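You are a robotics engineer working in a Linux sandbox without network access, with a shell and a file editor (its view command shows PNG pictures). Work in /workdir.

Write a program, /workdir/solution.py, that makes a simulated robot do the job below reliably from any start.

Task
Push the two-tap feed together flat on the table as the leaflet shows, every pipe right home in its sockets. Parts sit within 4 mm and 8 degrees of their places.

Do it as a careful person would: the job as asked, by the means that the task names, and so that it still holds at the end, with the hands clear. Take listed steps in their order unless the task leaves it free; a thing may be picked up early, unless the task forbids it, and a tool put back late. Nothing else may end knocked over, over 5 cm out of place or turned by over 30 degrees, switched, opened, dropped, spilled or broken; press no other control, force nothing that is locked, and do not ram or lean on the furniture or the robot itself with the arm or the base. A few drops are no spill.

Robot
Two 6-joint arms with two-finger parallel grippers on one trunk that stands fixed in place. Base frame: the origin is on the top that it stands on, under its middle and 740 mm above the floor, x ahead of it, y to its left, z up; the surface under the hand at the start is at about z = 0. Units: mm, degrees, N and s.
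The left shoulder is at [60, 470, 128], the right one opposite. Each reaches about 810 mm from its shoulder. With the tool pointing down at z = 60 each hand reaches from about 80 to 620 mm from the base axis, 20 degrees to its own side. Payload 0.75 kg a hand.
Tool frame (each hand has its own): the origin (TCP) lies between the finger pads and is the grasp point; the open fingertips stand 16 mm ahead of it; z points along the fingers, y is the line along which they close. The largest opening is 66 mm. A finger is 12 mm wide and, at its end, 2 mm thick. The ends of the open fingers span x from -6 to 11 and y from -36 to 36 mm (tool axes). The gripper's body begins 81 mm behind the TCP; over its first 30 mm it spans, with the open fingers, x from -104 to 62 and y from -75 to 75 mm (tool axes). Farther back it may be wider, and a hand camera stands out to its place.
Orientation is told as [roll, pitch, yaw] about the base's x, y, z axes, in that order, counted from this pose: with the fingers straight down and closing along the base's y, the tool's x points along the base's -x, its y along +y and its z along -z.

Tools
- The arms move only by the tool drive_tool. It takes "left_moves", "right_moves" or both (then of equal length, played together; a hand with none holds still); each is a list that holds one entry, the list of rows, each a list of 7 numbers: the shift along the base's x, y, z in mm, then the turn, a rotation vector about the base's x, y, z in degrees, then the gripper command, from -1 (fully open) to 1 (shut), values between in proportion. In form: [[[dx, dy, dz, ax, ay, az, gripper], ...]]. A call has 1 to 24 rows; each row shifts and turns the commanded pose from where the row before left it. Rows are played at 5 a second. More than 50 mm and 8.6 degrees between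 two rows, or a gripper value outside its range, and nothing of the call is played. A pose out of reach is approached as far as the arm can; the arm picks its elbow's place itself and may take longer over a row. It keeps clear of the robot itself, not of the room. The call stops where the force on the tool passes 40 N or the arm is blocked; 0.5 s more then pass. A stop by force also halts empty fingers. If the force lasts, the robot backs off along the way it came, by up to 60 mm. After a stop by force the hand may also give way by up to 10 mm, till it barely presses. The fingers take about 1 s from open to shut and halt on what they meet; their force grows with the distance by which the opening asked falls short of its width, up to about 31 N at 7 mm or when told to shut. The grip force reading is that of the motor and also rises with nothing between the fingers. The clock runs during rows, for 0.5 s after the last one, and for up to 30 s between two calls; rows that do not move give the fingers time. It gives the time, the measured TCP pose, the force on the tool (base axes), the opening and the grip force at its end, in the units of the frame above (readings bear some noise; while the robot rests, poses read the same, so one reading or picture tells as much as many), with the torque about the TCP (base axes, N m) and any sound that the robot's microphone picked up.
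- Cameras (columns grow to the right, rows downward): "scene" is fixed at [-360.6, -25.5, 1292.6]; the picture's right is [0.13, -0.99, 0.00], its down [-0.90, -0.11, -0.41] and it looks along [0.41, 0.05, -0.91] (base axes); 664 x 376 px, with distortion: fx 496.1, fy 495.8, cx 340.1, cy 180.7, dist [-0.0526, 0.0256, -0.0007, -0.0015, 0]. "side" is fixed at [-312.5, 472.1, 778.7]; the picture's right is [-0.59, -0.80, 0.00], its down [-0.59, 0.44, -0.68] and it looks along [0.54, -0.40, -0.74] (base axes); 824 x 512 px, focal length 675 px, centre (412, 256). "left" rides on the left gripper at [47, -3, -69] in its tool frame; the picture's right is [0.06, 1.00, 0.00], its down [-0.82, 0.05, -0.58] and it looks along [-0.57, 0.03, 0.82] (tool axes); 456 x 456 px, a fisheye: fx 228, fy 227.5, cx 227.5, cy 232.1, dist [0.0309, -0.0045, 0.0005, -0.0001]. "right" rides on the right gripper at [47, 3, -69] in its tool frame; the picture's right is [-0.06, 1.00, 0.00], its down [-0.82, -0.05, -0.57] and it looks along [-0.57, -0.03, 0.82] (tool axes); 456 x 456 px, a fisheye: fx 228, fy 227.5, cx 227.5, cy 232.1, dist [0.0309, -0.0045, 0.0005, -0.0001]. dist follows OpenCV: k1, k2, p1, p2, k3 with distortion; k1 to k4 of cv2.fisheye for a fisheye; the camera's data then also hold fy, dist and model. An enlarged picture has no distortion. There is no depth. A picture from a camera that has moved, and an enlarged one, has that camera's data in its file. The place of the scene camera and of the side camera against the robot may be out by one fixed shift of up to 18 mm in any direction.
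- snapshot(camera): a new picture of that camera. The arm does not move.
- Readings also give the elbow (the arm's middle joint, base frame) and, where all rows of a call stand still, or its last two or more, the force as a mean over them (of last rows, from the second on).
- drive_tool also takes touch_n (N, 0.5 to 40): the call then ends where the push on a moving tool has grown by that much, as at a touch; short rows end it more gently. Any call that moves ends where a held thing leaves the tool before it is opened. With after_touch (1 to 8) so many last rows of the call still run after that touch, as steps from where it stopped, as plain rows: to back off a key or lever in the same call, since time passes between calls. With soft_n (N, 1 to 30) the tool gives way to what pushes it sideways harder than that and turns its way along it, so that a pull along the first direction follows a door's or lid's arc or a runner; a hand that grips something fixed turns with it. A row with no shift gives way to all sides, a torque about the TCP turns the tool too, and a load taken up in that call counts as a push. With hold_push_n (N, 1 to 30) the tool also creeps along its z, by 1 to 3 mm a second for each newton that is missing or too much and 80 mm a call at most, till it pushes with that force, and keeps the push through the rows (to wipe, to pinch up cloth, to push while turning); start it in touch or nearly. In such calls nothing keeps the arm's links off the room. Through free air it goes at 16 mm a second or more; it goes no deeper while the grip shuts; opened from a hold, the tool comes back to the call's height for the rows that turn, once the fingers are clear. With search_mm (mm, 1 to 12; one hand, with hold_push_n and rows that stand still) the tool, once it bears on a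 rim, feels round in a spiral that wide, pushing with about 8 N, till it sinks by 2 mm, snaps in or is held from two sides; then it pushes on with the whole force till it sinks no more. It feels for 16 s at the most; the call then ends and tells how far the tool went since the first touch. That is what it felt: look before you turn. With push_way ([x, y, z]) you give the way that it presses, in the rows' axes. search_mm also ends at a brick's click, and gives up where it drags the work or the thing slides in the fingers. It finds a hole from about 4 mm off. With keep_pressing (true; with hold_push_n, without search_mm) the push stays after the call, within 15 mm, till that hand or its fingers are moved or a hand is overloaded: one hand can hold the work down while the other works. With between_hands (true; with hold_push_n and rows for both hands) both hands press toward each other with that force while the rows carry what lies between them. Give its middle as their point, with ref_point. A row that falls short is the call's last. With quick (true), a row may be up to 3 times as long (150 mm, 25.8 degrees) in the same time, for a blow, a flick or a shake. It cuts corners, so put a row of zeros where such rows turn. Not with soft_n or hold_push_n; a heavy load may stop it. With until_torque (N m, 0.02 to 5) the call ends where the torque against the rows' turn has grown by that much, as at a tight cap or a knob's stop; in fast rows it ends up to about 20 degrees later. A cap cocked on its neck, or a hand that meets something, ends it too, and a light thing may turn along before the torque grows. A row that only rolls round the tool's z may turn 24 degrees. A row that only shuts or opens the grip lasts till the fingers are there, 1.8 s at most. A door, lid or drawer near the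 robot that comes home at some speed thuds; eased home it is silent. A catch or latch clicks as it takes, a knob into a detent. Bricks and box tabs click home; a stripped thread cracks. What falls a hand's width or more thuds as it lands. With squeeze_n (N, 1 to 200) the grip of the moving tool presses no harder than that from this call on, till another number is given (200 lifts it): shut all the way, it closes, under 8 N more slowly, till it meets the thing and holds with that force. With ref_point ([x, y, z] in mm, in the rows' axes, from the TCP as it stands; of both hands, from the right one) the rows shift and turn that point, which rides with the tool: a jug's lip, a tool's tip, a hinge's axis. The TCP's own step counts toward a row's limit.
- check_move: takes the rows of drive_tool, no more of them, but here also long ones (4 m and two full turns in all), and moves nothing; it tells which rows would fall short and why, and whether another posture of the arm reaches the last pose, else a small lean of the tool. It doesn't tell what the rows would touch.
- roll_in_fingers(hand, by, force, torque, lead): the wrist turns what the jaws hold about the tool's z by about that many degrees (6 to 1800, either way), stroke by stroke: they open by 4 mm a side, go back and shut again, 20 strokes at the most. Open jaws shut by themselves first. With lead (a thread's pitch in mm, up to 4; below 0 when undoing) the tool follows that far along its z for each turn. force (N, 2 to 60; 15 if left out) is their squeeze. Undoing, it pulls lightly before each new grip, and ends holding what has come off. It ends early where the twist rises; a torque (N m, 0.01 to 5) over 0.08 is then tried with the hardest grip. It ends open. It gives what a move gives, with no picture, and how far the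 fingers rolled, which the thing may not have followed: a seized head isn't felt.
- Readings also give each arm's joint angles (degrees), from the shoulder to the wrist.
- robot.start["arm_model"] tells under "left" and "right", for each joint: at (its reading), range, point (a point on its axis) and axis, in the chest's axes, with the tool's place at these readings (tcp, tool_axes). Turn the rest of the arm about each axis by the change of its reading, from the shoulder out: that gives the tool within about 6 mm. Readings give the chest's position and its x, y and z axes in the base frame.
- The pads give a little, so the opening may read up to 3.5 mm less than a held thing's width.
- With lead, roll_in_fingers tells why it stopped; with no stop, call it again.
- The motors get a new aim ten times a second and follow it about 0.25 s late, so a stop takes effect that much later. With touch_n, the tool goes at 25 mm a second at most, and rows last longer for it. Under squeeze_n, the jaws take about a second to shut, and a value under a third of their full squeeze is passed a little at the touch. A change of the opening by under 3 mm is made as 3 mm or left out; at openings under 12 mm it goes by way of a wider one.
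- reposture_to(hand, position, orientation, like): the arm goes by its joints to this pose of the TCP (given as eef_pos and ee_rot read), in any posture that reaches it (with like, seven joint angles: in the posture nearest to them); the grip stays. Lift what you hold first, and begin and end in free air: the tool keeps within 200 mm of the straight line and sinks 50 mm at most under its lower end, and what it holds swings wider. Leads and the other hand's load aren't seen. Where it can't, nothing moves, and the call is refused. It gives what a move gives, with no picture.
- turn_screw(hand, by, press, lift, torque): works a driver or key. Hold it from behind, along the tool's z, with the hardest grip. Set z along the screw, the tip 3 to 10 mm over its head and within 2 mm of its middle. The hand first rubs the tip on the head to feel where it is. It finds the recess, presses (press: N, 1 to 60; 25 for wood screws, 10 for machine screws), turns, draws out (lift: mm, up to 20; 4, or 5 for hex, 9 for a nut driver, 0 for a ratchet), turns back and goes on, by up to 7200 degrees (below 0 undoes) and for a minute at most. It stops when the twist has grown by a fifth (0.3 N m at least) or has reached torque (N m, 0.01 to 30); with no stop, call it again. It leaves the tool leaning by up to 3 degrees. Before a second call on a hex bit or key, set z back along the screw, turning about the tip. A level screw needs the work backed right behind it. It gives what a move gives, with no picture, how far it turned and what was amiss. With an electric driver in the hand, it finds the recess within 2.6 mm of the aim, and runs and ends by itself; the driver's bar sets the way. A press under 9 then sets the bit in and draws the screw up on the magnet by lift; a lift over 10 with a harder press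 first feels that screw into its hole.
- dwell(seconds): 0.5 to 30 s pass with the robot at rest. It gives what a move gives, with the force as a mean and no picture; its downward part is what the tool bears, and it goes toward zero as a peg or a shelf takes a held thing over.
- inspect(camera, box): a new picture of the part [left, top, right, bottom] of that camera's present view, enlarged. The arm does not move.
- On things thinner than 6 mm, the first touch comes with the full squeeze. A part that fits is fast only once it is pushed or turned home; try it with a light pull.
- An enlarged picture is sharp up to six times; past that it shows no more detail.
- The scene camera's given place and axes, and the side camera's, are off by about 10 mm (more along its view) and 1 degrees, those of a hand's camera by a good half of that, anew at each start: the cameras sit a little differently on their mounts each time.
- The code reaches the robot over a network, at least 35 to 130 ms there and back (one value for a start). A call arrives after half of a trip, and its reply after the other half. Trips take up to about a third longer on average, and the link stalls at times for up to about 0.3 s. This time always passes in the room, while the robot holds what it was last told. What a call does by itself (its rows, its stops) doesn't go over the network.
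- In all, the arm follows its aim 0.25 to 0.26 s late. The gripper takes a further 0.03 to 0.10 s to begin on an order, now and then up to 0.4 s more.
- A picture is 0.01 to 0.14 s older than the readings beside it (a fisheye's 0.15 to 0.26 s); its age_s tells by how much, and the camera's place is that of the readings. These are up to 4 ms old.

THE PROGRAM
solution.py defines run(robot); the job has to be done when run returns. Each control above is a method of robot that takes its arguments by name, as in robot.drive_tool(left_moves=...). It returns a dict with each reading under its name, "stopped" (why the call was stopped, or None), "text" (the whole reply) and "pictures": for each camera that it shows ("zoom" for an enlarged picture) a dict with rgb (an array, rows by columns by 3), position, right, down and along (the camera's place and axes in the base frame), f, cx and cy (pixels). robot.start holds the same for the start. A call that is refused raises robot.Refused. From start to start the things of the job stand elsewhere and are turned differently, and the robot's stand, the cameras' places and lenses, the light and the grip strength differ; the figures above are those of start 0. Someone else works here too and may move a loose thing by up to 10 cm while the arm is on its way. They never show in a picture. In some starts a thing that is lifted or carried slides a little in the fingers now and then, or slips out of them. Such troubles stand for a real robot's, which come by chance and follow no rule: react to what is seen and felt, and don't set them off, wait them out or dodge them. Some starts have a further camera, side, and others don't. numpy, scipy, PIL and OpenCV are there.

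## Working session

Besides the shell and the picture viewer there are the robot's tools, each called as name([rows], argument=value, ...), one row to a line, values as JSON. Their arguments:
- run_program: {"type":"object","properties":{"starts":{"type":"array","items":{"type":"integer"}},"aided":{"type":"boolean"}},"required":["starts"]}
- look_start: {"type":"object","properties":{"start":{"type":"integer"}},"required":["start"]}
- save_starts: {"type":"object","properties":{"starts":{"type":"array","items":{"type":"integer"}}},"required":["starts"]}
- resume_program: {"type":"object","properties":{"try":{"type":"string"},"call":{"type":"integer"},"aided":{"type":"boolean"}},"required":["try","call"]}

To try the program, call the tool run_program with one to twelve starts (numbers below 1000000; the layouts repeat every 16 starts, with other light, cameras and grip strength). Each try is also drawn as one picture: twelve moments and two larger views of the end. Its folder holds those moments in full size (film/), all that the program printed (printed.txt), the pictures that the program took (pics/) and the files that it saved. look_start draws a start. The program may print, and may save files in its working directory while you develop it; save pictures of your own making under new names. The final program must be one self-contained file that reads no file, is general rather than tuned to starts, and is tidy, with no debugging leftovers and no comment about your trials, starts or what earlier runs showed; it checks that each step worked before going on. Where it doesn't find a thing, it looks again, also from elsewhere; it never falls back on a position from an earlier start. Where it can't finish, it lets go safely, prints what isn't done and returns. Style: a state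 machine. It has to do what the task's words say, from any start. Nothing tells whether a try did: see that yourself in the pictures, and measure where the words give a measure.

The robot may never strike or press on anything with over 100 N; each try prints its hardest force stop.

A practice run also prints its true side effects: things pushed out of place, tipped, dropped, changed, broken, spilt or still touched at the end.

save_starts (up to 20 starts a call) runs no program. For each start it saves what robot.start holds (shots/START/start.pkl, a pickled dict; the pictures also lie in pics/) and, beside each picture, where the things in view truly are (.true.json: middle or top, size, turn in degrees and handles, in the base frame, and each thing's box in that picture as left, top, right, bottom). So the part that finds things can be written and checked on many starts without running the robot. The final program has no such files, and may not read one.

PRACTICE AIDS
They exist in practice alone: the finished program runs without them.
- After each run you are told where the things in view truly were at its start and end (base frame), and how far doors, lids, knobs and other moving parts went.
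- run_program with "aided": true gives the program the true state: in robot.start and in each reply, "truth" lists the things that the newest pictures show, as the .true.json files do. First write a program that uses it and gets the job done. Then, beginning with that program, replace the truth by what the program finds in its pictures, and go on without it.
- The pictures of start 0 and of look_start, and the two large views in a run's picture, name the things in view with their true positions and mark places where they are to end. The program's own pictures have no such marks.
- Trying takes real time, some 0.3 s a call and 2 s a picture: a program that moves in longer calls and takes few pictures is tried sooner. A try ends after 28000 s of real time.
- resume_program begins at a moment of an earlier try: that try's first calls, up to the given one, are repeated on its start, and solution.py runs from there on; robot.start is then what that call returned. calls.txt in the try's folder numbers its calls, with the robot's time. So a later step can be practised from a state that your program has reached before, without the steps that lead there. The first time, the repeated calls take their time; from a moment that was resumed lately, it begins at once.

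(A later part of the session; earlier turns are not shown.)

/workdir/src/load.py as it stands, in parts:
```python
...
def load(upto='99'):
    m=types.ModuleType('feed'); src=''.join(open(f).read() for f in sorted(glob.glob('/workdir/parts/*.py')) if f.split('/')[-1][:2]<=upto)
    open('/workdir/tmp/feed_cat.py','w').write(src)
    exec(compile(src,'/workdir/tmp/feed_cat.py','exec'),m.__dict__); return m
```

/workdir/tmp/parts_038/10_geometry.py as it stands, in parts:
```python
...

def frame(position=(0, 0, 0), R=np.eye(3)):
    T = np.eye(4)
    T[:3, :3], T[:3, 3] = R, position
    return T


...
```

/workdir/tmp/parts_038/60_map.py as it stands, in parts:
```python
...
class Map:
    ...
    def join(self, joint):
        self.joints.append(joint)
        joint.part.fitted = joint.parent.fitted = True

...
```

run_program(starts=[5208,5209,5210,5211,5212,5213,5214,5215])

```text
start 5208: the program ran to its end; ended at 3010 s after 1471 calls; force stops 0; side effects: none; picture: runs/039_start5208/film.png
truly, at the start (base frame, mm): feed tee middle [131.0, -14.0, 16.0], turned 142.0 degrees; long pipe middle [11.0, -218.0, 13.0], turned 83.0 degrees; feed elbow middle [148.0, -207.0, 16.0], turned -45.0 degrees; short pipe middle [-85.0, 117.0, 13.0], turned 109.0 degrees; brass-ended socket middle [10.0, 115.0, 16.0], turned 51.0 degrees; long pipe middle [46.0, -304.0, 13.0], turned 95.0 degrees; feed elbow middle [253.0, -286.0, 16.0], turned 169.0 degrees; short pipe middle [12.0, 325.0, 13.0], turned 103.0 degrees; brass-ended socket middle [147.0, 145.0, 16.0], turned 84.0 degrees; short pipe middle [227.0, 104.0, 13.0], turned 62.0 degrees
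truly, at the end (base frame, mm): feed tee middle [3.0, 185.0, 16.0], turned -149.0 degrees; long pipe middle [71.0, 245.0, 14.0], turned 122.0 degrees; feed elbow middle [146.0, -255.0, 16.0], turned -165.0 degrees; short pipe middle [-113.0, 176.0, 13.0], turned -47.0 degrees; brass-ended socket middle [10.0, 115.0, 16.0], turned 51.0 degrees; long pipe middle [-35.0, 51.0, 13.0], turned 143.0 degrees; feed elbow middle [253.0, -286.0, 16.0], turned 169.0 degrees; short pipe middle [12.0, 325.0, 13.0], turned 103.0 degrees; brass-ended socket middle [195.0, 220.0, 17.0], turned 54.0 degrees; short pipe middle [236.0, 124.0, 13.0], turned -179.0 degrees; two-tap feed leaflet middle [-256.0, -22.0, 133.0], turned 85.0 degrees; folding rule middle [-288.0, -470.0, 17.0], turned 102.0 degrees
Setback: a move was cut short: right hand out of reach, approached as far as the arm can
Setback: a elbow was not found
Setback: the elbow is not where it was
Setback: a long pipe was not found
Setback: a long pipe was not found
Setback: a long pipe was not found
Setback: a long pipe was not found
Setback: a move was cut short: the long pipe has left the right hand
Setback: the elbow is not where it was
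Setback: a move was cut short: right hand out of reach, approached as far as the arm can
Setback: a long pipe was not found
Setback: a long pipe was not found
Setback: a long pipe was not found
Setback: a long pipe was not found
Setback: a long pipe was not found
Setback: a move was cut short: left hand out of reach, approached as far as the arm can
Setback: a tee was not found
Setback: a long pipe was not found
Setback: a long pipe was not found
Setback: a long pipe was not found
Setback: a long pipe was not found
Setback: a long pipe was not found
Setback: a long pipe was not found
Setback: a tee was not found
Setback: a tee was not found
Setback: a long pipe was not found
Setback: a long pipe was not found
Setback: a long pipe was not found
Setback: a move was cut short: right hand out of reach, approached as far as the arm can
Setback: a move was cut short: right hand out of reach, approached as far as the arm can
Setback: a move was cut short: right hand out of reach, approached as far as the arm can
Setback: a move was cut short: right hand out of reach, approached as far as the arm can
Setback: a move was cut short: right hand out of reach, approached as far as the arm can
Setback: a move was cut short: right hand out of reach, approached as far as the arm can
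Not done: the left long pipe is not fitted; the right long pipe is not fitted; the left elbow is not fitted; the right elbow is not fitted; the left short pipe is not fitted; the right short pipe is not fitted; the left socket is not fitted; the right socket is not fitted; the branch pipe is not fitted

start 5209: the program ran to its end; ended at 1191 s after 671 calls; force stops 0; side effects: none; picture: runs/039_start5209/film.png
truly, at the start (base frame, mm): feed tee middle [346.0, 1.0, 16.0], turned -58.0 degrees; long pipe middle [277.0, 143.0, 13.0], turned -74.0 degrees; feed elbow middle [28.0, 268.0, 16.0], turned 7.0 degrees; short pipe middle [154.0, -254.0, 13.0], turned -98.0 degrees; brass-ended socket middle [3.0, -122.0, 16.0], turned -55.0 degrees; long pipe middle [266.0, 222.0, 13.0], turned -76.0 degrees; feed elbow middle [218.0, 7.0, 16.0], turned -154.0 degrees; short pipe middle [338.0, -209.0, 13.0], turned -71.0 degrees; brass-ended socket middle [63.0, -317.0, 16.0], turned -94.0 degrees; short pipe middle [122.0, -151.0, 13.0], turned -167.0 degrees; two-tap feed leaflet middle [530.0, -1.0, 133.0], turned -90.0 degrees; folding rule middle [538.0, 420.0, 17.0], turned -78.0 degrees
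truly, at the end (base frame, mm): feed tee middle [156.0, -9.0, 16.0], turned -86.0 degrees; long pipe middle [146.0, -79.0, 16.0], turned -175.0 degrees; feed elbow middle [120.0, 110.0, 16.0], turned -177.0 degrees; short pipe middle [98.0, -151.0, 16.0], turned 93.0 degrees; brass-ended socket middle [46.0, 121.0, 16.0], turned 94.0 degrees; long pipe middle [137.0, 58.0, 16.0], turned -178.0 degrees; feed elbow middle [134.0, -133.0, 16.0], turned 94.0 degrees; short pipe middle [81.0, 123.0, 16.0], turned 94.0 degrees; brass-ended socket middle [63.0, -152.0, 16.0], turned 93.0 degrees; short pipe middle [196.0, -7.0, 16.0], turned -176.0 degrees; folding rule middle [538.0, 420.0, 17.0], turned -78.0 degrees; duct tape middle [538.0, -550.0, 24.0], turned -90.0 degrees
The feed is together.

start 5210: the program ran to its end; ended at 1186 s after 702 calls; force stops 0; side effects: none; picture: runs/039_start5210/film.png
truly, at the start (base frame, mm): feed tee middle [328.0, 19.0, 16.0], turned -178.0 degrees; long pipe middle [298.0, 251.0, 13.0], turned -113.0 degrees; feed elbow middle [238.0, 151.0, 16.0], turned -45.0 degrees; short pipe middle [265.0, -148.0, 13.0], turned -77.0 degrees; brass-ended socket middle [121.0, -33.0, 16.0], turned -110.0 degrees; long pipe middle [167.0, 341.0, 13.0], turned -90.0 degrees; feed elbow middle [62.0, 140.0, 16.0], turned 16.0 degrees; short pipe middle [175.0, -137.0, 13.0], turned -89.0 degrees; brass-ended socket middle [167.0, -224.0, 16.0], turned -80.0 degrees; short pipe middle [50.0, -170.0, 13.0], turned -179.0 degrees; two-tap feed leaflet middle [515.0, 164.0, 133.0], turned -84.0 degrees; duct tape middle [538.0, -450.0, 24.0], turned -90.0 degrees
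truly, at the end (base frame, mm): feed tee middle [195.0, 8.0, 16.0], turned -91.0 degrees; long pipe middle [178.0, -60.0, 16.0], turned 180.0 degrees; feed elbow middle [162.0, -112.0, 16.0], turned 89.0 degrees; short pipe middle [234.0, 7.0, 16.0], turned 89.0 degrees; brass-ended socket middle [94.0, 146.0, 16.0], turned 89.0 degrees; long pipe middle [181.0, 77.0, 16.0], turned -2.0 degrees; feed elbow middle [167.0, 130.0, 16.0], turned 179.0 degrees; short pipe middle [124.0, -127.0, 16.0], turned -90.0 degrees; brass-ended socket middle [88.0, -127.0, 16.0], turned 89.0 degrees; short pipe middle [130.0, 146.0, 16.0], turned -166.0 degrees; two-tap feed leaflet middle [515.0, 164.0, 133.0], turned -84.0 degrees; duct tape middle [538.0, -450.0, 24.0], turned -90.0 degrees; folding rule middle [538.0, 520.0, 17.0], turned -78.0 degrees
The feed is together.

start 5211: the program ran to its end; ended at 1281 s after 787 calls; force stops 0; side effects: none; picture: runs/039_start5211/film.png
truly, at the start (base frame, mm): feed tee middle [258.0, -97.0, 16.0], turned -165.0 degrees; long pipe middle [304.0, 65.0, 13.0], turned -70.0 degrees; feed elbow middle [118.0, 185.0, 16.0], turned 72.0 degrees; short pipe middle [335.0, -179.0, 13.0], turned -73.0 degrees; brass-ended socket middle [217.0, -184.0, 16.0], turned -106.0 degrees; long pipe middle [227.0, 133.0, 13.0], turned -87.0 degrees; feed elbow middle [151.0, 54.0, 16.0], turned -168.0 degrees; short pipe middle [241.0, -361.0, 13.0], turned -77.0 degrees; brass-ended socket middle [85.0, -228.0, 16.0], turned -98.0 degrees; short pipe middle [4.0, -121.0, 13.0], turned 178.0 degrees; two-tap feed leaflet middle [514.0, -25.0, 133.0], turned -84.0 degrees
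truly, at the end (base frame, mm): feed tee middle [154.0, -9.0, 16.0], turned -92.0 degrees; long pipe middle [136.0, -76.0, 16.0], turned -2.0 degrees; feed elbow middle [126.0, 113.0, 16.0], turned 179.0 degrees; short pipe middle [193.0, -10.0, 16.0], turned -92.0 degrees; brass-ended socket middle [53.0, 129.0, 16.0], turned 89.0 degrees; long pipe middle [140.0, 60.0, 16.0], turned 178.0 degrees; feed elbow middle [119.0, -128.0, 16.0], turned 88.0 degrees; short pipe middle [80.0, -142.0, 16.0], turned 88.0 degrees; brass-ended socket middle [45.0, -142.0, 16.0], turned 89.0 degrees; short pipe middle [89.0, 129.0, 16.0], turned 174.0 degrees; folding rule middle [538.0, 420.0, 17.0], turned -78.0 degrees; duct tape middle [538.0, -550.0, 24.0], turned -90.0 degrees; two-tap feed leaflet middle [514.0, -25.0, 133.0], turned -84.0 degrees
The feed is together.

start 5212: the program ran to its end; ended at 1622 s after 927 calls; force stops 0; side effects: none; picture: runs/039_start5212/film.png
truly, at the start (base frame, mm): feed tee middle [150.0, -104.0, 16.0], turned 147.0 degrees; long pipe middle [235.0, 142.0, 13.0], turned -90.0 degrees; feed elbow middle [361.0, 308.0, 16.0], turned 72.0 degrees; short pipe middle [281.0, -277.0, 13.0], turned -101.0 degrees; brass-ended socket middle [180.0, -237.0, 16.0], turned -59.0 degrees; long pipe middle [270.0, 214.0, 13.0], turned -100.0 degrees; feed elbow middle [237.0, 18.0, 16.0], turned 39.0 degrees; short pipe middle [213.0, -392.0, 13.0], turned -82.0 degrees; brass-ended socket middle [268.0, -212.0, 16.0], turned -63.0 degrees; short pipe middle [-3.0, -172.0, 13.0], turned -157.0 degrees; two-tap feed leaflet middle [476.0, -49.0, 133.0], turned -93.0 degrees; folding rule middle [538.0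, 420.0, 17.0], turned -78.0 degrees; duct tape middle [538.0, -550.0, 24.0], turned -90.0 degrees
truly, at the end (base frame, mm): feed tee middle [215.0, -1.0, 16.0], turned -89.0 degrees; long pipe middle [202.0, -70.0, 16.0], turned -178.0 degrees; feed elbow middle [183.0, 119.0, 16.0], turned -179.0 degrees; short pipe middle [255.0, -1.0, 16.0], turned 92.0 degrees; brass-ended socket middle [116.0, -141.0, 16.0], turned 91.0 degrees; long pipe middle [199.0, 66.0, 16.0], turned -179.0 degrees; feed elbow middle [188.0, -123.0, 16.0], turned 92.0 degrees; short pipe middle [151.0, -140.0, 16.0], turned 92.0 degrees; brass-ended socket middle [110.0, 132.0, 16.0], turned 91.0 degrees; short pipe middle [145.0, 133.0, 16.0], turned 33.0 degrees; folding rule middle [538.0, 420.0, 17.0], turned -78.0 degrees; two-tap feed leaflet middle [476.0, -49.0, 133.0], turned -93.0 degrees; duct tape middle [538.0, -550.0, 24.0], turned -90.0 degrees
Setback: no free way for the right arm
Setback: no free way for the left arm
Setback: no free way for the left arm
Setback: no free way for the right arm
Setback: no free way for the right arm
Setback: no free way for the left arm
Setback: no free way for the right arm
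Setback: no free way for the left arm
Setback: no free way for the left arm
Setback: no free way for the left arm
Setback: no free way for the left arm
Setback: no free way for the right arm
The feed is together.

start 5213: the program ran to its end; ended at 3510 s after 1782 calls; force stops 0; side effects: none; picture: runs/039_start5213/film.png
truly, at the start (base frame, mm): feed tee middle [324.0, -167.0, 16.0], turned -44.0 degrees; long pipe middle [304.0, 116.0, 13.0], turned -106.0 degrees; feed elbow middle [283.0, -14.0, 16.0], turned -132.0 degrees; short pipe middle [187.0, -236.0, 13.0], turned -73.0 degrees; brass-ended socket middle [90.0, -140.0, 16.0], turned -116.0 degrees; long pipe middle [194.0, 228.0, 13.0], turned -117.0 degrees; feed elbow middle [57.0, 268.0, 16.0], turned -62.0 degrees; short pipe middle [226.0, -306.0, 13.0], turned -75.0 degrees; brass-ended socket middle [96.0, -244.0, 16.0], turned -116.0 degrees; short pipe middle [16.0, -179.0, 13.0], turned -175.0 degrees; folding rule middle [538.0, 420.0, 17.0], turned -78.0 degrees; two-tap feed leaflet middle [520.0, -135.0, 133.0], turned -93.0 degrees; duct tape middle [538.0, -550.0, 24.0], turned -90.0 degrees
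truly, at the end (base frame, mm): feed tee middle [208.0, 3.0, 16.0], turned -89.0 degrees; long pipe middle [194.0, -66.0, 16.0], turned -179.0 degrees; feed elbow middle [179.0, -118.0, 16.0], turned 91.0 degrees; short pipe middle [247.0, 3.0, 16.0], turned 91.0 degrees; brass-ended socket middle [107.0, -135.0, 16.0], turned 92.0 degrees; long pipe middle [191.0, 71.0, 16.0], turned 2.0 degrees; feed elbow middle [174.0, 123.0, 16.0], turned -179.0 degrees; short pipe middle [142.0, -134.0, 16.0], turned 90.0 degrees; brass-ended socket middle [98.0, 138.0, 16.0], turned 90.0 degrees; short pipe middle [133.0, 138.0, 16.0], turned -89.0 degrees; two-tap feed leaflet middle [520.0, -135.0, 133.0], turned -93.0 degrees; folding rule middle [538.0, 420.0, 17.0], turned -78.0 degrees; duct tape middle [538.0, -550.0, 24.0], turned -90.0 degrees
Setback: a short pipe was not found
Setback: a short pipe was not found
Setback: a short pipe was not found
Setback: a short pipe was not found
Setback: a short pipe was not found
Setback: a short pipe was not found
Setback: a short pipe was not found
Setback: a short pipe was not found
Setback: a short pipe was not found
Setback: a short pipe was not found
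Setback: a short pipe was not found
Setback: a short pipe was not found
Setback: a short pipe was not found
Setback: a short pipe was not found
Setback: a short pipe was not found
Setback: a short pipe was not found
Setback: a short pipe was not found
Setback: a short pipe was not found
Setback: a short pipe was not found
Setback: a short pipe was not found
Setback: a short pipe was not found
Setback: a short pipe was not found
Setback: a short pipe was not found
Setback: a short pipe was not found
Setback: a short pipe was not found
Setback: a short pipe was not found
Setback: a short pipe was not found
Setback: a short pipe was not found
Setback: a short pipe was not found
Setback: a short pipe was not found
Setback: a short pipe was not found
Not done: the branch pipe is not fitted

start 5214: the program ran to its end; ended at 1083 s after 677 calls; force stops 0; side effects: none; picture: runs/039_start5214/film.png
truly, at the start (base frame, mm): feed tee middle [205.0, 27.0, 16.0], turned -131.0 degrees; long pipe middle [265.0, 133.0, 13.0], turned -97.0 degrees; feed elbow middle [189.0, -92.0, 16.0], turned -75.0 degrees; short pipe middle [246.0, -250.0, 13.0], turned -94.0 degrees; brass-ended socket middle [241.0, -174.0, 16.0], turned -55.0 degrees; long pipe middle [211.0, 198.0, 13.0], turned -92.0 degrees; feed elbow middle [235.0, 336.0, 16.0], turned 127.0 degrees; short pipe middle [243.0, -352.0, 13.0], turned -101.0 degrees; brass-ended socket middle [154.0, -242.0, 16.0], turned -101.0 degrees; short pipe middle [49.0, -222.0, 13.0], turned -123.0 degrees; two-tap feed leaflet middle [515.0, -95.0, 133.0], turned -85.0 degrees; duct tape middle [538.0, -550.0, 24.0], turned -90.0 degrees; folding rule middle [538.0, 420.0, 17.0], turned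 -78.0 degrees
truly, at the end (base frame, mm): feed tee middle [202.0, -5.0, 16.0], turned -90.0 degrees; long pipe middle [186.0, -74.0, 16.0], turned -1.0 degrees; feed elbow middle [170.0, -126.0, 16.0], turned 89.0 degrees; short pipe middle [241.0, -5.0, 16.0], turned 90.0 degrees; brass-ended socket middle [101.0, 133.0, 16.0], turned 90.0 degrees; long pipe middle [188.0, 64.0, 16.0], turned -2.0 degrees; feed elbow middle [174.0, 117.0, 16.0], turned 179.0 degrees; short pipe middle [132.0, -141.0, 16.0], turned 90.0 degrees; brass-ended socket middle [96.0, -141.0, 16.0], turned 89.0 degrees; short pipe middle [136.0, 133.0, 16.0], turned -41.0 degrees; folding rule middle [538.0, 420.0, 17.0], turned -78.0 degrees; two-tap feed leaflet middle [515.0, -95.0, 133.0], turned -85.0 degrees; duct tape middle [538.0, -550.0, 24.0], turned -90.0 degrees
The feed is together.

start 5215: the program ran to its end; ended at 1476 s after 837 calls; force stops 0; side effects: none; picture: runs/039_start5215/film.png
truly, at the start (base frame, mm): feed tee middle [322.0, -193.0, 16.0], turned -155.0 degrees; long pipe middle [241.0, 60.0, 13.0], turned -116.0 degrees; feed elbow middle [91.0, 82.0, 16.0], turned 2.0 degrees; short pipe middle [230.0, -282.0, 13.0], turned -95.0 degrees; brass-ended socket middle [89.0, -222.0, 16.0], turned -104.0 degrees; long pipe middle [277.0, 261.0, 13.0], turned -66.0 degrees; feed elbow middle [163.0, -108.0, 16.0], turned -63.0 degrees; short pipe middle [319.0, -309.0, 13.0], turned -95.0 degrees; brass-ended socket middle [177.0, -346.0, 16.0], turned -78.0 degrees; short pipe middle [6.0, -171.0, 13.0], turned -146.0 degrees; folding rule middle [538.0, 420.0, 17.0], turned -78.0 degrees; duct tape middle [538.0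, -550.0, 24.0], turned -90.0 degrees
truly, at the end (base frame, mm): feed tee middle [189.0, -17.0, 16.0], turned -92.0 degrees; long pipe middle [172.0, -85.0, 16.0], turned 179.0 degrees; feed elbow middle [162.0, 104.0, 16.0], turned 179.0 degrees; short pipe middle [228.0, -19.0, 16.0], turned -92.0 degrees; brass-ended socket middle [90.0, 121.0, 16.0], turned 88.0 degrees; long pipe middle [176.0, 51.0, 16.0], turned 178.0 degrees; feed elbow middle [155.0, -137.0, 16.0], turned 88.0 degrees; short pipe middle [117.0, -151.0, 16.0], turned 87.0 degrees; brass-ended socket middle [82.0, -150.0, 16.0], turned 89.0 degrees; short pipe middle [125.0, 120.0, 16.0], turned -164.0 degrees; folding rule middle [538.0, 420.0, 17.0], turned -78.0 degrees; duct tape middle [538.0, -550.0, 24.0], turned -90.0 degrees; two-tap feed leaflet middle [524.0, -64.0, 133.0], turned -95.0 degrees
The feed is together.
```

View /workdir/runs/039_start5208/film.png

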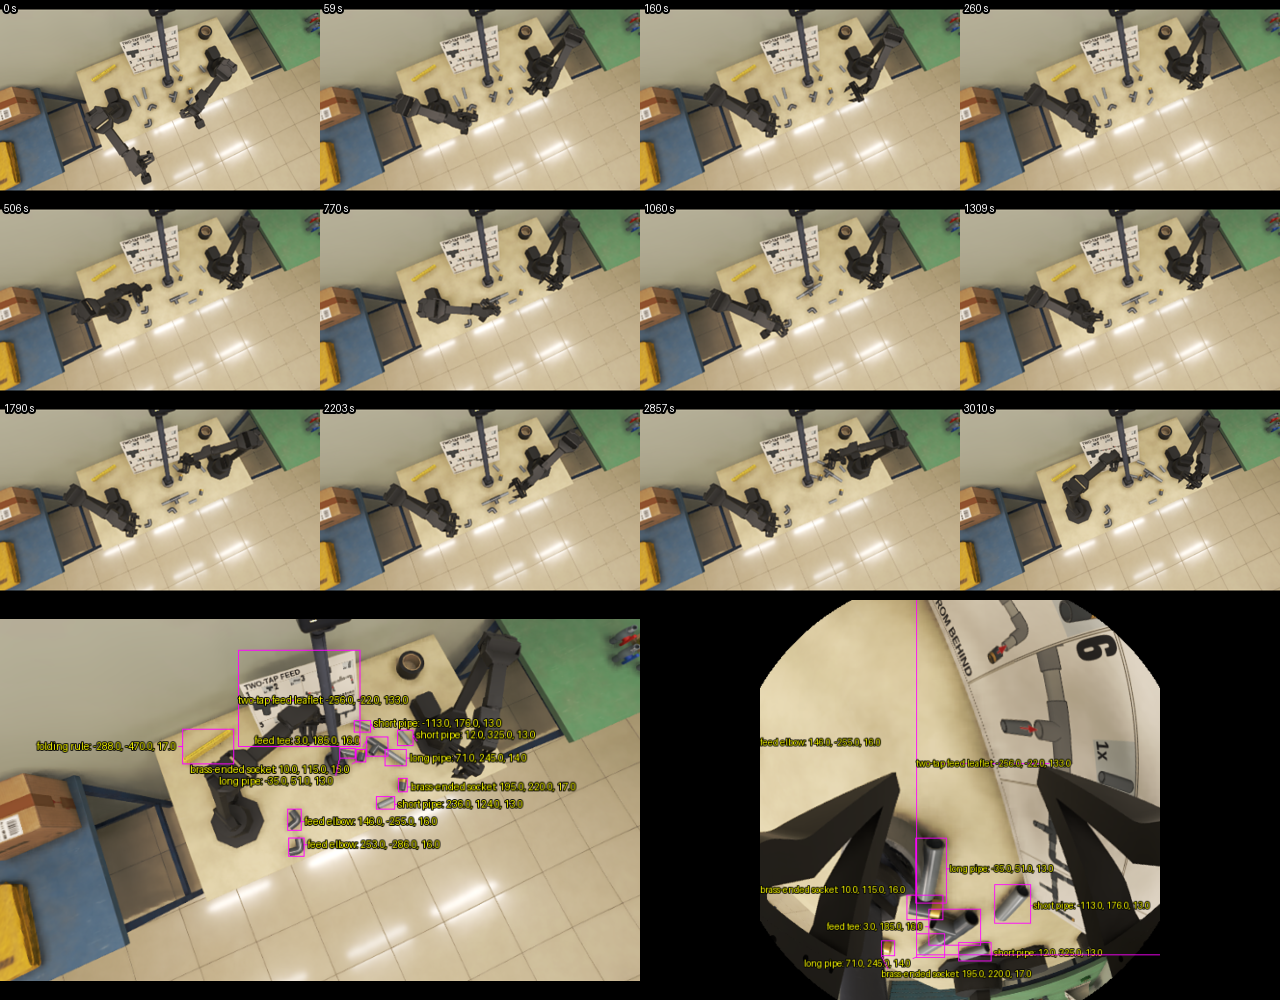

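View /workdir/runs/039_start5213/film.png

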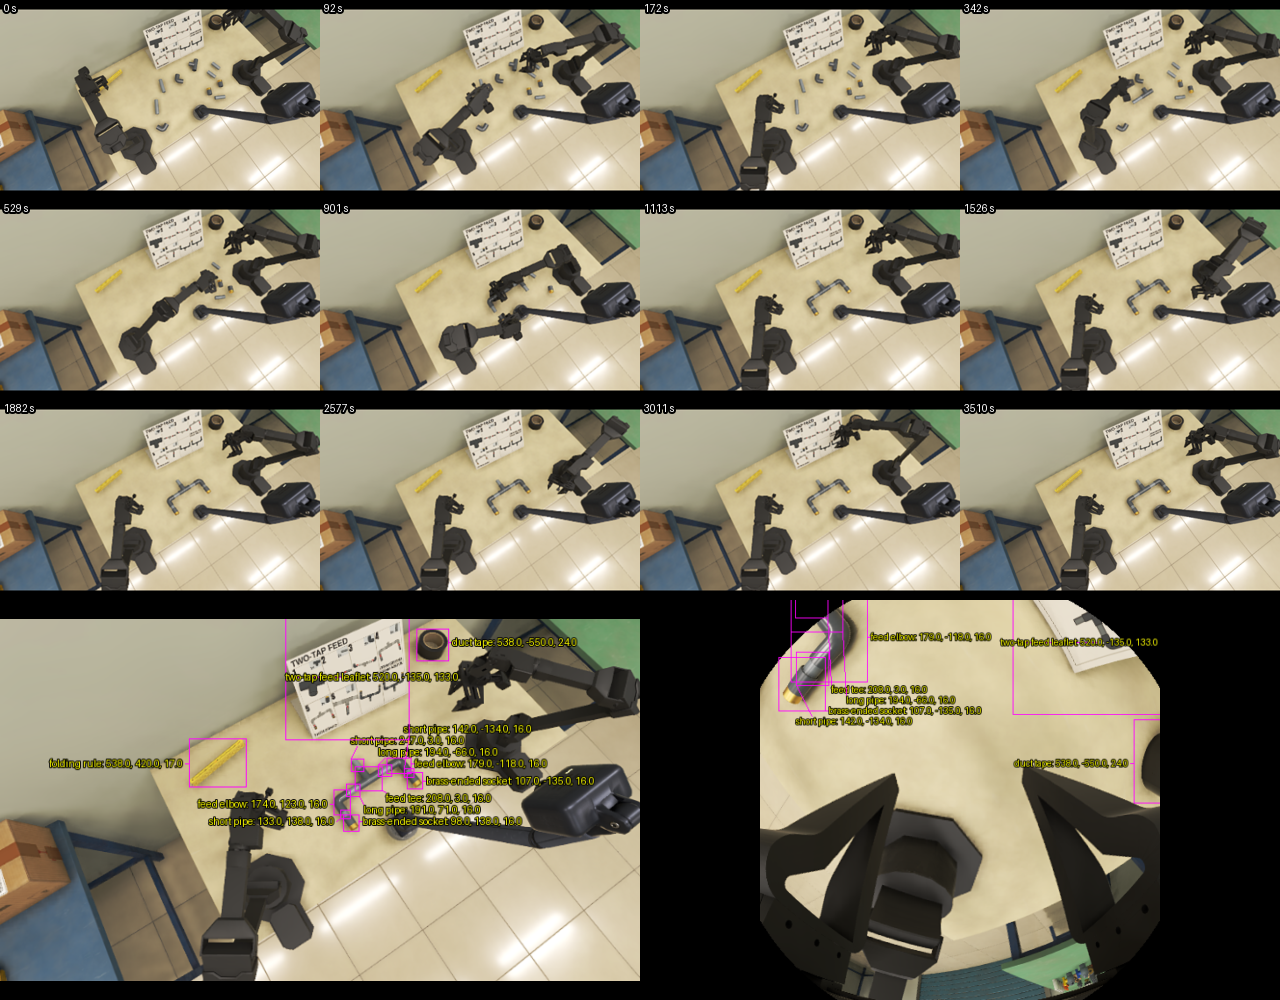

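```bash
cd /workdir; ls runs/039_start5208; ls runs/039_start5208/pics | head -20; ls runs/039_start5208/pics | wc -l; head -c 1500 runs/039_start5208/calls.txt; cat src/rec.py src/replay.py; df -h /workdir | tail -1
```

```text
calls.txt
film
film.png
pics
printed.txt
solution.py
000_left.json
000_left.png
000_right.json
000_right.png
000_scene.json
000_scene.png
000_side.json
000_side.png
002_right.json
002_right.png
005_left.json
005_left.png
007_right.json
007_right.png
010_left.json
010_left.png
012_left.json
012_left.png
015_right.json
015_right.png
1122
1 3.0 s drive_tool
2 3.2 s snapshot
3 6.2 s drive_tool
4 6.3 s snapshot
5 10.1 s drive_tool
6 10.1 s snapshot
7 13.9 s drive_tool
8 13.9 s snapshot
9 18.4 s drive_tool
10 18.4 s snapshot
11 22.8 s drive_tool
12 22.8 s snapshot
13 26.1 s drive_tool
14 26.1 s snapshot
15 29.3 s drive_tool
16 29.3 s snapshot
17 34.8 s drive_tool
18 38.7 s drive_tool
19 38.8 s snapshot
20 44.2 s drive_tool
21 48.1 s drive_tool
22 48.2 s snapshot
23 50.4 s drive_tool
24 50.4 s snapshot
25 52.6 s drive_tool
26 52.7 s snapshot
27 59.4 s drive_tool
28 59.4 s snapshot
29 61.2 s drive_tool
30 61.2 s snapshot
31 63.6 s drive_tool
32 63.7 s snapshot
33 66.0 s drive_tool
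34 66.0 s snapshot
35 71.6 s drive_tool
36 75.5 s drive_tool
37 75.6 s snapshot
38 81.3 s drive_tool
39 85.2 s drive_tool
40 85.3 s snapshot
41 88.6 s drive_tool
42 88.7 s snapshot
43 92.0 s drive_tool
44 92.0 s snapshot
45 96.7 s drive_tool
46 96.7 s snapshot
47 101.2 s drive_tool
48 101.3 s snapshot
49 105.3 s drive_tool
50 105.3 s snapshot
51 109.3 s drive_tool
52 109.3 s snapshot
53 115.1 s drive_tool
54 117.4 s drive_tool
55 117.5 s snapshot
56 123.8 s drive_tool
57 130.4 s drive_tool
58 132.5 s drive_tool
59 136.9 s drive_tool
60 136.9 s snapshot
61 141.0 s drive_tool
62 141.0 s snapshot
63 148.1 s drive_tool
64 152.1 s drive_tool
65 152.1 s snapshot
66 156.9 s drive_tool
67 157.0 s snapshot
68 160.4 s drive_tool
69 160.5 s snapshot
70 163.9 s drive_tool
71 166.5 s drive_tool
72 166.5 s snapshot
73 170.1 s drive_tool
74 172.9 s driv"""dev harness: records every call"""
import pickle,time,numpy as np,cv2
class Recorder:
    def __init__(s,robot,keep=True):
        s._r=robot; s.start=robot.start; s.Refused=robot.Refused; s.log=[]; s.truth=robot.start.get('truth'); s.keep=keep
    def __getattr__(s,name):
        f=getattr(s._r,name)
        def call(**kw):
            r=f(**kw)
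            if r.get('truth') is not None and r.get('pictures'): s.truth=r['truth']
            c={k:v for k,v in r.items() if k!='pictures'}
            c['pictures']={k:dict(p,rgb=cv2.imencode('.png',np.ascontiguousarray(p['rgb']))[1]) for k,p in (r.get('pictures') or {}).items()} if s.keep else {}
            s.log.append((name,kw,c)); return r
        return call
    def save(s,name='rec.pkl'): pickle.dump((s.start,s.log),open(name,'wb'))
def load(path):
    start,log=pickle.load(open(path,'rb'))
    for n,kw,r in log:
        for p in r['pictures'].values(): p['rgb']=cv2.imdecode(p['rgb'],1)
    return start,log
"""feeds a recorded try's readings and pictures to the present Map, from a checkpoint on"""
import sys,pickle,gzip,time,os; sys.path.insert(0,'/workdir/src')
import harness,rec,dv; import numpy as np,cv2
def replay(run,first,last,verbose=1,hook=None,F=None,save=()):
    F=F or harness.program(); path=f'/workdir/runs/{run}'
    start,log=pickle.load(open(path+'/rec.pkl','rb')); points=pickle.load(gzip.open(path+'/points.pkl'))
    k0,_,blob=[p for p in points if p[0]<=first][-1]; job=pickle.loads(blob); M=job.map; arms=M.arms
    if not hasattr(M,'stir'): M.stir=0.
    for p in M.known: p.last_place=p.T[:3,3]
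    slides=[]; fs=F.Map.find_slides
    def fs2(self,pics):
        before={p:p.T for p in self.known}; r=fs(self,pics)
        slides.extend('%s slid %.0f'%(p.shape.name,F.length((p.T-T)[:3,3])) for p,T in before.items() if F.length((p.T-T)[:3,3])>1); return r
    F.Map.find_slides=fs2
    pics=[]; stats=[]
    for k in range(k0,min(last,len(log))):
        name,kw,r=log[k]
        if name=='snapshot':
            a=arms[kw['camera']=='right']; s=dict(r['pictures'][a.name]); s['rgb']=cv2.imdecode(s['rgb'],1); a.read_picture(s); pics.append((F.Picture(s,a),r.get('truth') or [])); pics[-1][0].classify(M.hidden)
            if k+1<len(log) and log[k+1][0]=='snapshot' and len(pics)<2 and log[k+1][1]!=kw and not any(p[0]==k+1 for p in points): continue
            t=time.time(); M.observe([p for p,_ in pics],F.SEARCH); t=time.time()-t; truth=sum([x for _,x in pics],[])
            seen=[p for p in M.known if p.seen>12]; e=np.array([dv.part_error(p,truth) for p in seen]).reshape(-1,3); ok=np.isfinite(e[:,0])&(F.length(e)<40)
            e=e[ok]; seen=[p for p,o in zip(seen,ok) if o]; e=e-np.median(e,0) if len(e) else e
            agree=sum(p.seen for p in seen)/max(1,sum(p.seen/p.agreement for p in seen)); worst=F.length(e).max() if len(e) else 0
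            stats.append((k+1,agree,worst,t))
            if verbose>1 or verbose and (slides or worst>2.5 or agree<.55): print(k+1,'agree %.2f worst %.1f'%(agree,worst),seen and seen[F.length(e).argmax()].shape.name,*slides,'lost %d'%len(M.lost) if M.lost else '')
            if hook: hook(k+1,M,[p for p,_ in pics],truth)
            if k+1 in save:
                for p,_ in pics: cv2.imwrite(f'/workdir/tmp/r{k+1}_{p.arm.name}.png',dv.overlay(M,p,2,gamma=.8)); cv2.imwrite(f'/workdir/tmp/l{k+1}_{p.arm.name}.png',dv.overlay(M,p,2,True,gamma=.8))
            pics=[]; slides.clear()
        elif name=='drive_tool':
            for a in arms:
                a.read(r); rows=kw.get(a.name+'_moves')
                if not rows: continue
                g=rows[0][-1][6]
                if g==1 and a.grip<1 and 21<a.opening<34:
                    M.attach(min((p for p in M.known if p.shape.is_pipe==(a.opening<27.5) and not p.arm),key=lambda p:F.length(p.balls[:,:3]-a.tool[:3,3]).min()),a)
                elif a.held and (g<1 or a.opening<18):
                    p=a.held; T=p.T; a.held=None; M.lay(p,T,3.0)
                elif a.held and len(rows[0])>12 and not a.held.fitted: M.blur(a.held,[3,0,2,0,3,0])
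                a.grip=g
        for kk,_,blob in points:
            if kk==k+1:
                O=pickle.loads(blob).map
                for p,o in zip(M.parts,O.parts):
                    p.fitted=o.fitted
                    if p.shape.is_pipe and p.local is not None and o.local is not None and p.T[:3,0]@o.T[:3,0]<0: p.local=p.local@F.flat(0,0,0,180)
                M.joints=[F.Joint(M.parts[O.parts.index(j.part)],j.port,M.parts[O.parts.index(j.parent)],j.parent_port) for j in O.joints]
                if M.leaflet is None: M.leaflet=O.leaflet
    F.Map.find_slides=fs
    s=np.array(stats); print(run,len(s),'looks; agree',np.percentile(s[:,1],[0,10,50]).round(2).tolist(),'worst',np.percentile(s[:,2],[50,90,100]).round(1).tolist(),'time %.1f'%s[:,3].mean())
    return M
if __name__=='__main__': replay(sys.argv[1],int(sys.argv[2]),int(sys.argv[3]),int(sys.argv[4]) if len(sys.argv)>4 else 1,save=list(map(int,sys.argv[5:])))
/dev/vda        252G   11G   71G  14% /
```

```bash
cd /workdir; cat > src/sheet.py <<'EOF'
"""sheet.py run from to [step] [out]: contact sheet of a try's hand pictures"""
import sys,glob,json,cv2,numpy as np,os
run,a,b=sys.argv[1],int(sys.argv[2]),int(sys.argv[3]); step=int(sys.argv[4]) if len(sys.argv)>4 else 1
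size=int(os.environ.get('S',228)); cols=1368//size
fs=sorted((int(os.path.basename(f).split('_')[0]),f) for f in glob.glob(f'/workdir/runs/{run}/pics/*.png'))
fs=[(k,f) for k,f in fs if a<=k<=b][::step]; ims=[]
for k,f in fs:
    im=cv2.resize(cv2.imread(f),(size,size),interpolation=cv2.INTER_AREA); j=json.load(open(f[:-3]+'json'))
    cv2.putText(im,'%d%s %d,%d,%d'%(k,f.split('_')[-1][0],*j['position']),(2,12),0,.42,(0,255,255),1); ims.append(im)
while len(ims)%cols: ims.append(np.zeros_like(ims[0]))
cv2.imwrite(sys.argv[5] if len(sys.argv)>5 else '/workdir/tmp/sheet.png',np.vstack([np.hstack(ims[i:i+cols]) for i in range(0,len(ims),cols)])); print(len(fs))
EOF
cat runs/039_start5208/pics/002_right.json; echo; cat runs/039_start5208/printed.txt | head -5; ls runs/039_start5208/film; python - <<'EOF'
import glob,os,json
for run in ('039_start5208',):
    calls=[l.split() for l in open(f'/workdir/runs/{run}/calls.txt')]
    fs=sorted((int(os.path.basename(f).split('_')[0]),f) for f in glob.glob(f'/workdir/runs/{run}/pics/*.json'))
    out=[]
    for k,f in fs[4:]:
        j=json.load(open(f)); 
        if k<520: out.append('%d%s(%d,%d,%d)'%(k,f.split('_')[-1][0],*j['position']))
    print(' '.join(out))
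    print([(c[0],c[1]) for c in calls[::50]])
EOF
```

```text
{"position": [209.2, -198.5, 293.4], "right": [0.0615, 0.9976, -0.0303], "down": [0.9607, -0.0509, 0.2726], "along": [0.2704, -0.0459, -0.9617], "f": 228.0, "cx": 227.5, "cy": 232.1, "fy": 227.5, "dist": [0.0309, -0.0045, 0.0005, -0.0001], "model": "fisheye", "age_s": 0.219}
Setback: a move was cut short: right hand out of reach, approached as far as the arm can
Setback: a elbow was not found
Setback: the elbow is not where it was
Setback: a long pipe was not found
Setback: a long pipe was not found
00_0s.png
01_59s.png
02_160s.png
03_260s.png
04_506s.png
05_770s.png
06_1060s.png
07_1309s.png
08_1790s.png
09_2203s.png
10_2857s.png
11_3010s.png
2r(209,-198,293) 5l(206,199,300) 7r(195,-271,273) 10l(198,275,273) 12l(240,198,274) 15r(245,-202,269) 17r(240,-119,256) 20l(238,125,260) 24l(197,121,251) 28r(192,-117,247) 31r(159,-220,254) 33l(159,222,257) 36l(157,225,253) 38r(156,-215,253) 40l(193,120,245) 43r(189,-112,251) 47l(245,128,255) 51r(234,-113,265) 54l(247,210,266) 56r(239,-195,268) 59l(197,282,269) 61r(192,-270,262) 64l(209,204,293) 66r(203,-190,291) 70l(285,152,213) 77r(29,-86,199) 80r(138,-109,210) 84l(-80,182,210) 86l(196,190,202) 89l(249,203,210) 92r(140,-167,205) 96l(132,168,195) 101l(-78,140,205) 104l(194,186,210) 109r(236,-58,209) 113l(-86,402,214) 116l(194,335,201) 118l(193,330,206) 120l(267,210,203) 122l(269,277,217) 126r(29,-109,205) 128r(249,-117,214) 130r(123,-67,219) 134l(254,117,206) 136l(253,92,207) 139r(202,-203,209) 144l(89,54,150) 153l(153,-68,156) 159l(159,-70,142) 162l(211,146,160) 171l(238,169,155) 176l(239,169,152) 179l(192,147,157) 187l(234,204,153) 193l(236,203,148) 197r(1,-208,160) 205r(153,153,161) 210r(153,151,157) 215l(188,106,153) 226l(150,161,166) 228r(158,-46,160) 234l(150,161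,167) 235r(147,-18,106) 238l(153,131,105) 239r(147,-18,106) 242l(155,123,104) 243r(147,-18,106) 248l(155,113,103) 249r(148,-19,106) 255l(159,90,101) 256r(150,-19,107) 259l(162,88,100) 260r(153,-20,106) 263l(164,85,100) 264r(155,-21,105) 269l(160,106,160) 270r(155,-49,165) 274r(170,-256,153) 278r(129,-349,202) 280r(121,-300,200) 283r(219,-272,209) 285r(175,-255,154) 292r(82,-231,156) 297r(83,-231,154) 302r(-12,-305,154) 312r(151,-159,160) 314l(165,60,145) 320r(151,-159,161) 321l(166,22,97) 324r(158,-128,106) 325l(166,22,97) 328r(158,-120,108) 329l(166,23,97) 332r(158,-111,106) 333l(166,23,97) 339r(159,-88,105) 340l(168,24,97) 343r(161,-87,104) 344l(168,24,97) 347r(161,-86,104) 348l(168,24,97) 352l(167,47,158) 353r(159,-112,164) 356r(154,-150,208) 358r(82,-231,156) 366r(234,-127,148) 372r(234,-125,147) 374r(206,-159,203) 376r(169,-153,203) 378r(166,-137,212) 384l(119,131,202) 386l(140,107,206) 389r(184,-135,214) 391r(90,-119,214) 393r(259,-98,218) 397l(-48,192,202) 399l(283,75,207) 402r(183,-193,211) 404r(202,-81,216) 406r(321,-214,205) 408r(264,-148,211) 412r(183,-104,216) 414r(146,-144,215) 417r(208,-39,214) 419r(246,-129,212) 420r(246,-129,213) 422r(221,-45,218) 424r(-79,-211,215) 426r(289,-108,213) 429l(-132,186,207) 433r(-1,-155,213) 436l(-45,168,202) 439r(190,-158,209) 442r(-273,-356,210) 445r(259,-219,206) 450r(186,-35,211) 452r(178,-101,218) 454r(171,-111,213) 456r(210,-105,216) 458r(240,-151,214) 460r(241,-71,216) 462r(152,-179,214) 464r(175,-33,211) 467l(166,112,203) 469l(166,120,211) 472l(163,91,203) 474l(224,156,213) 476l(271,166,201) 479r(268,-76,215) 482l(271,208,209) 485r(231,-172,206) 487r(165,-102,216) 490l(187,199,196) 492l(199,145,210) 496r(272,-225,212) 498r(212,-200,207) 500r(209,-105,203) 502r(180,-98,215) 504r(189,-95,216) 506r(195,-128,211) 508r(123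,-124,217) 510r(195,-129,215) 512r(83,-114,216) 514r(146,-56,215) 517l(170,114,204) 519l(166,119,209)
[('1', '3.0'), ('51', '109.3'), ('101', '237.9'), ('151', '327.9'), ('201', '422.7'), ('251', '492.8'), ('301', '569.0'), ('351', '661.4'), ('401', '770.3'), ('451', '863.8'), ('501', '983.1'), ('551', '1078.1'), ('601', '1177.9'), ('651', '1274.7'), ('701', '1379.7'), ('751', '1491.6'), ('801', '1610.7'), ('851', '1739.2'), ('901', '1861.4'), ('951', '1965.6'), ('1001', '2066.2'), ('1051', '2160.5'), ('1101', '2259.6'), ('1151', '2357.0'), ('1201', '2466.8'), ('1251', '2578.1'), ('1301', '2687.8'), ('1351', '2786.0'), ('1401', '2885.5'), ('1451', '2976.1')]
```

```bash
cd /workdir; python src/sheet.py 039_start5208 2 140
```

```text
46
```

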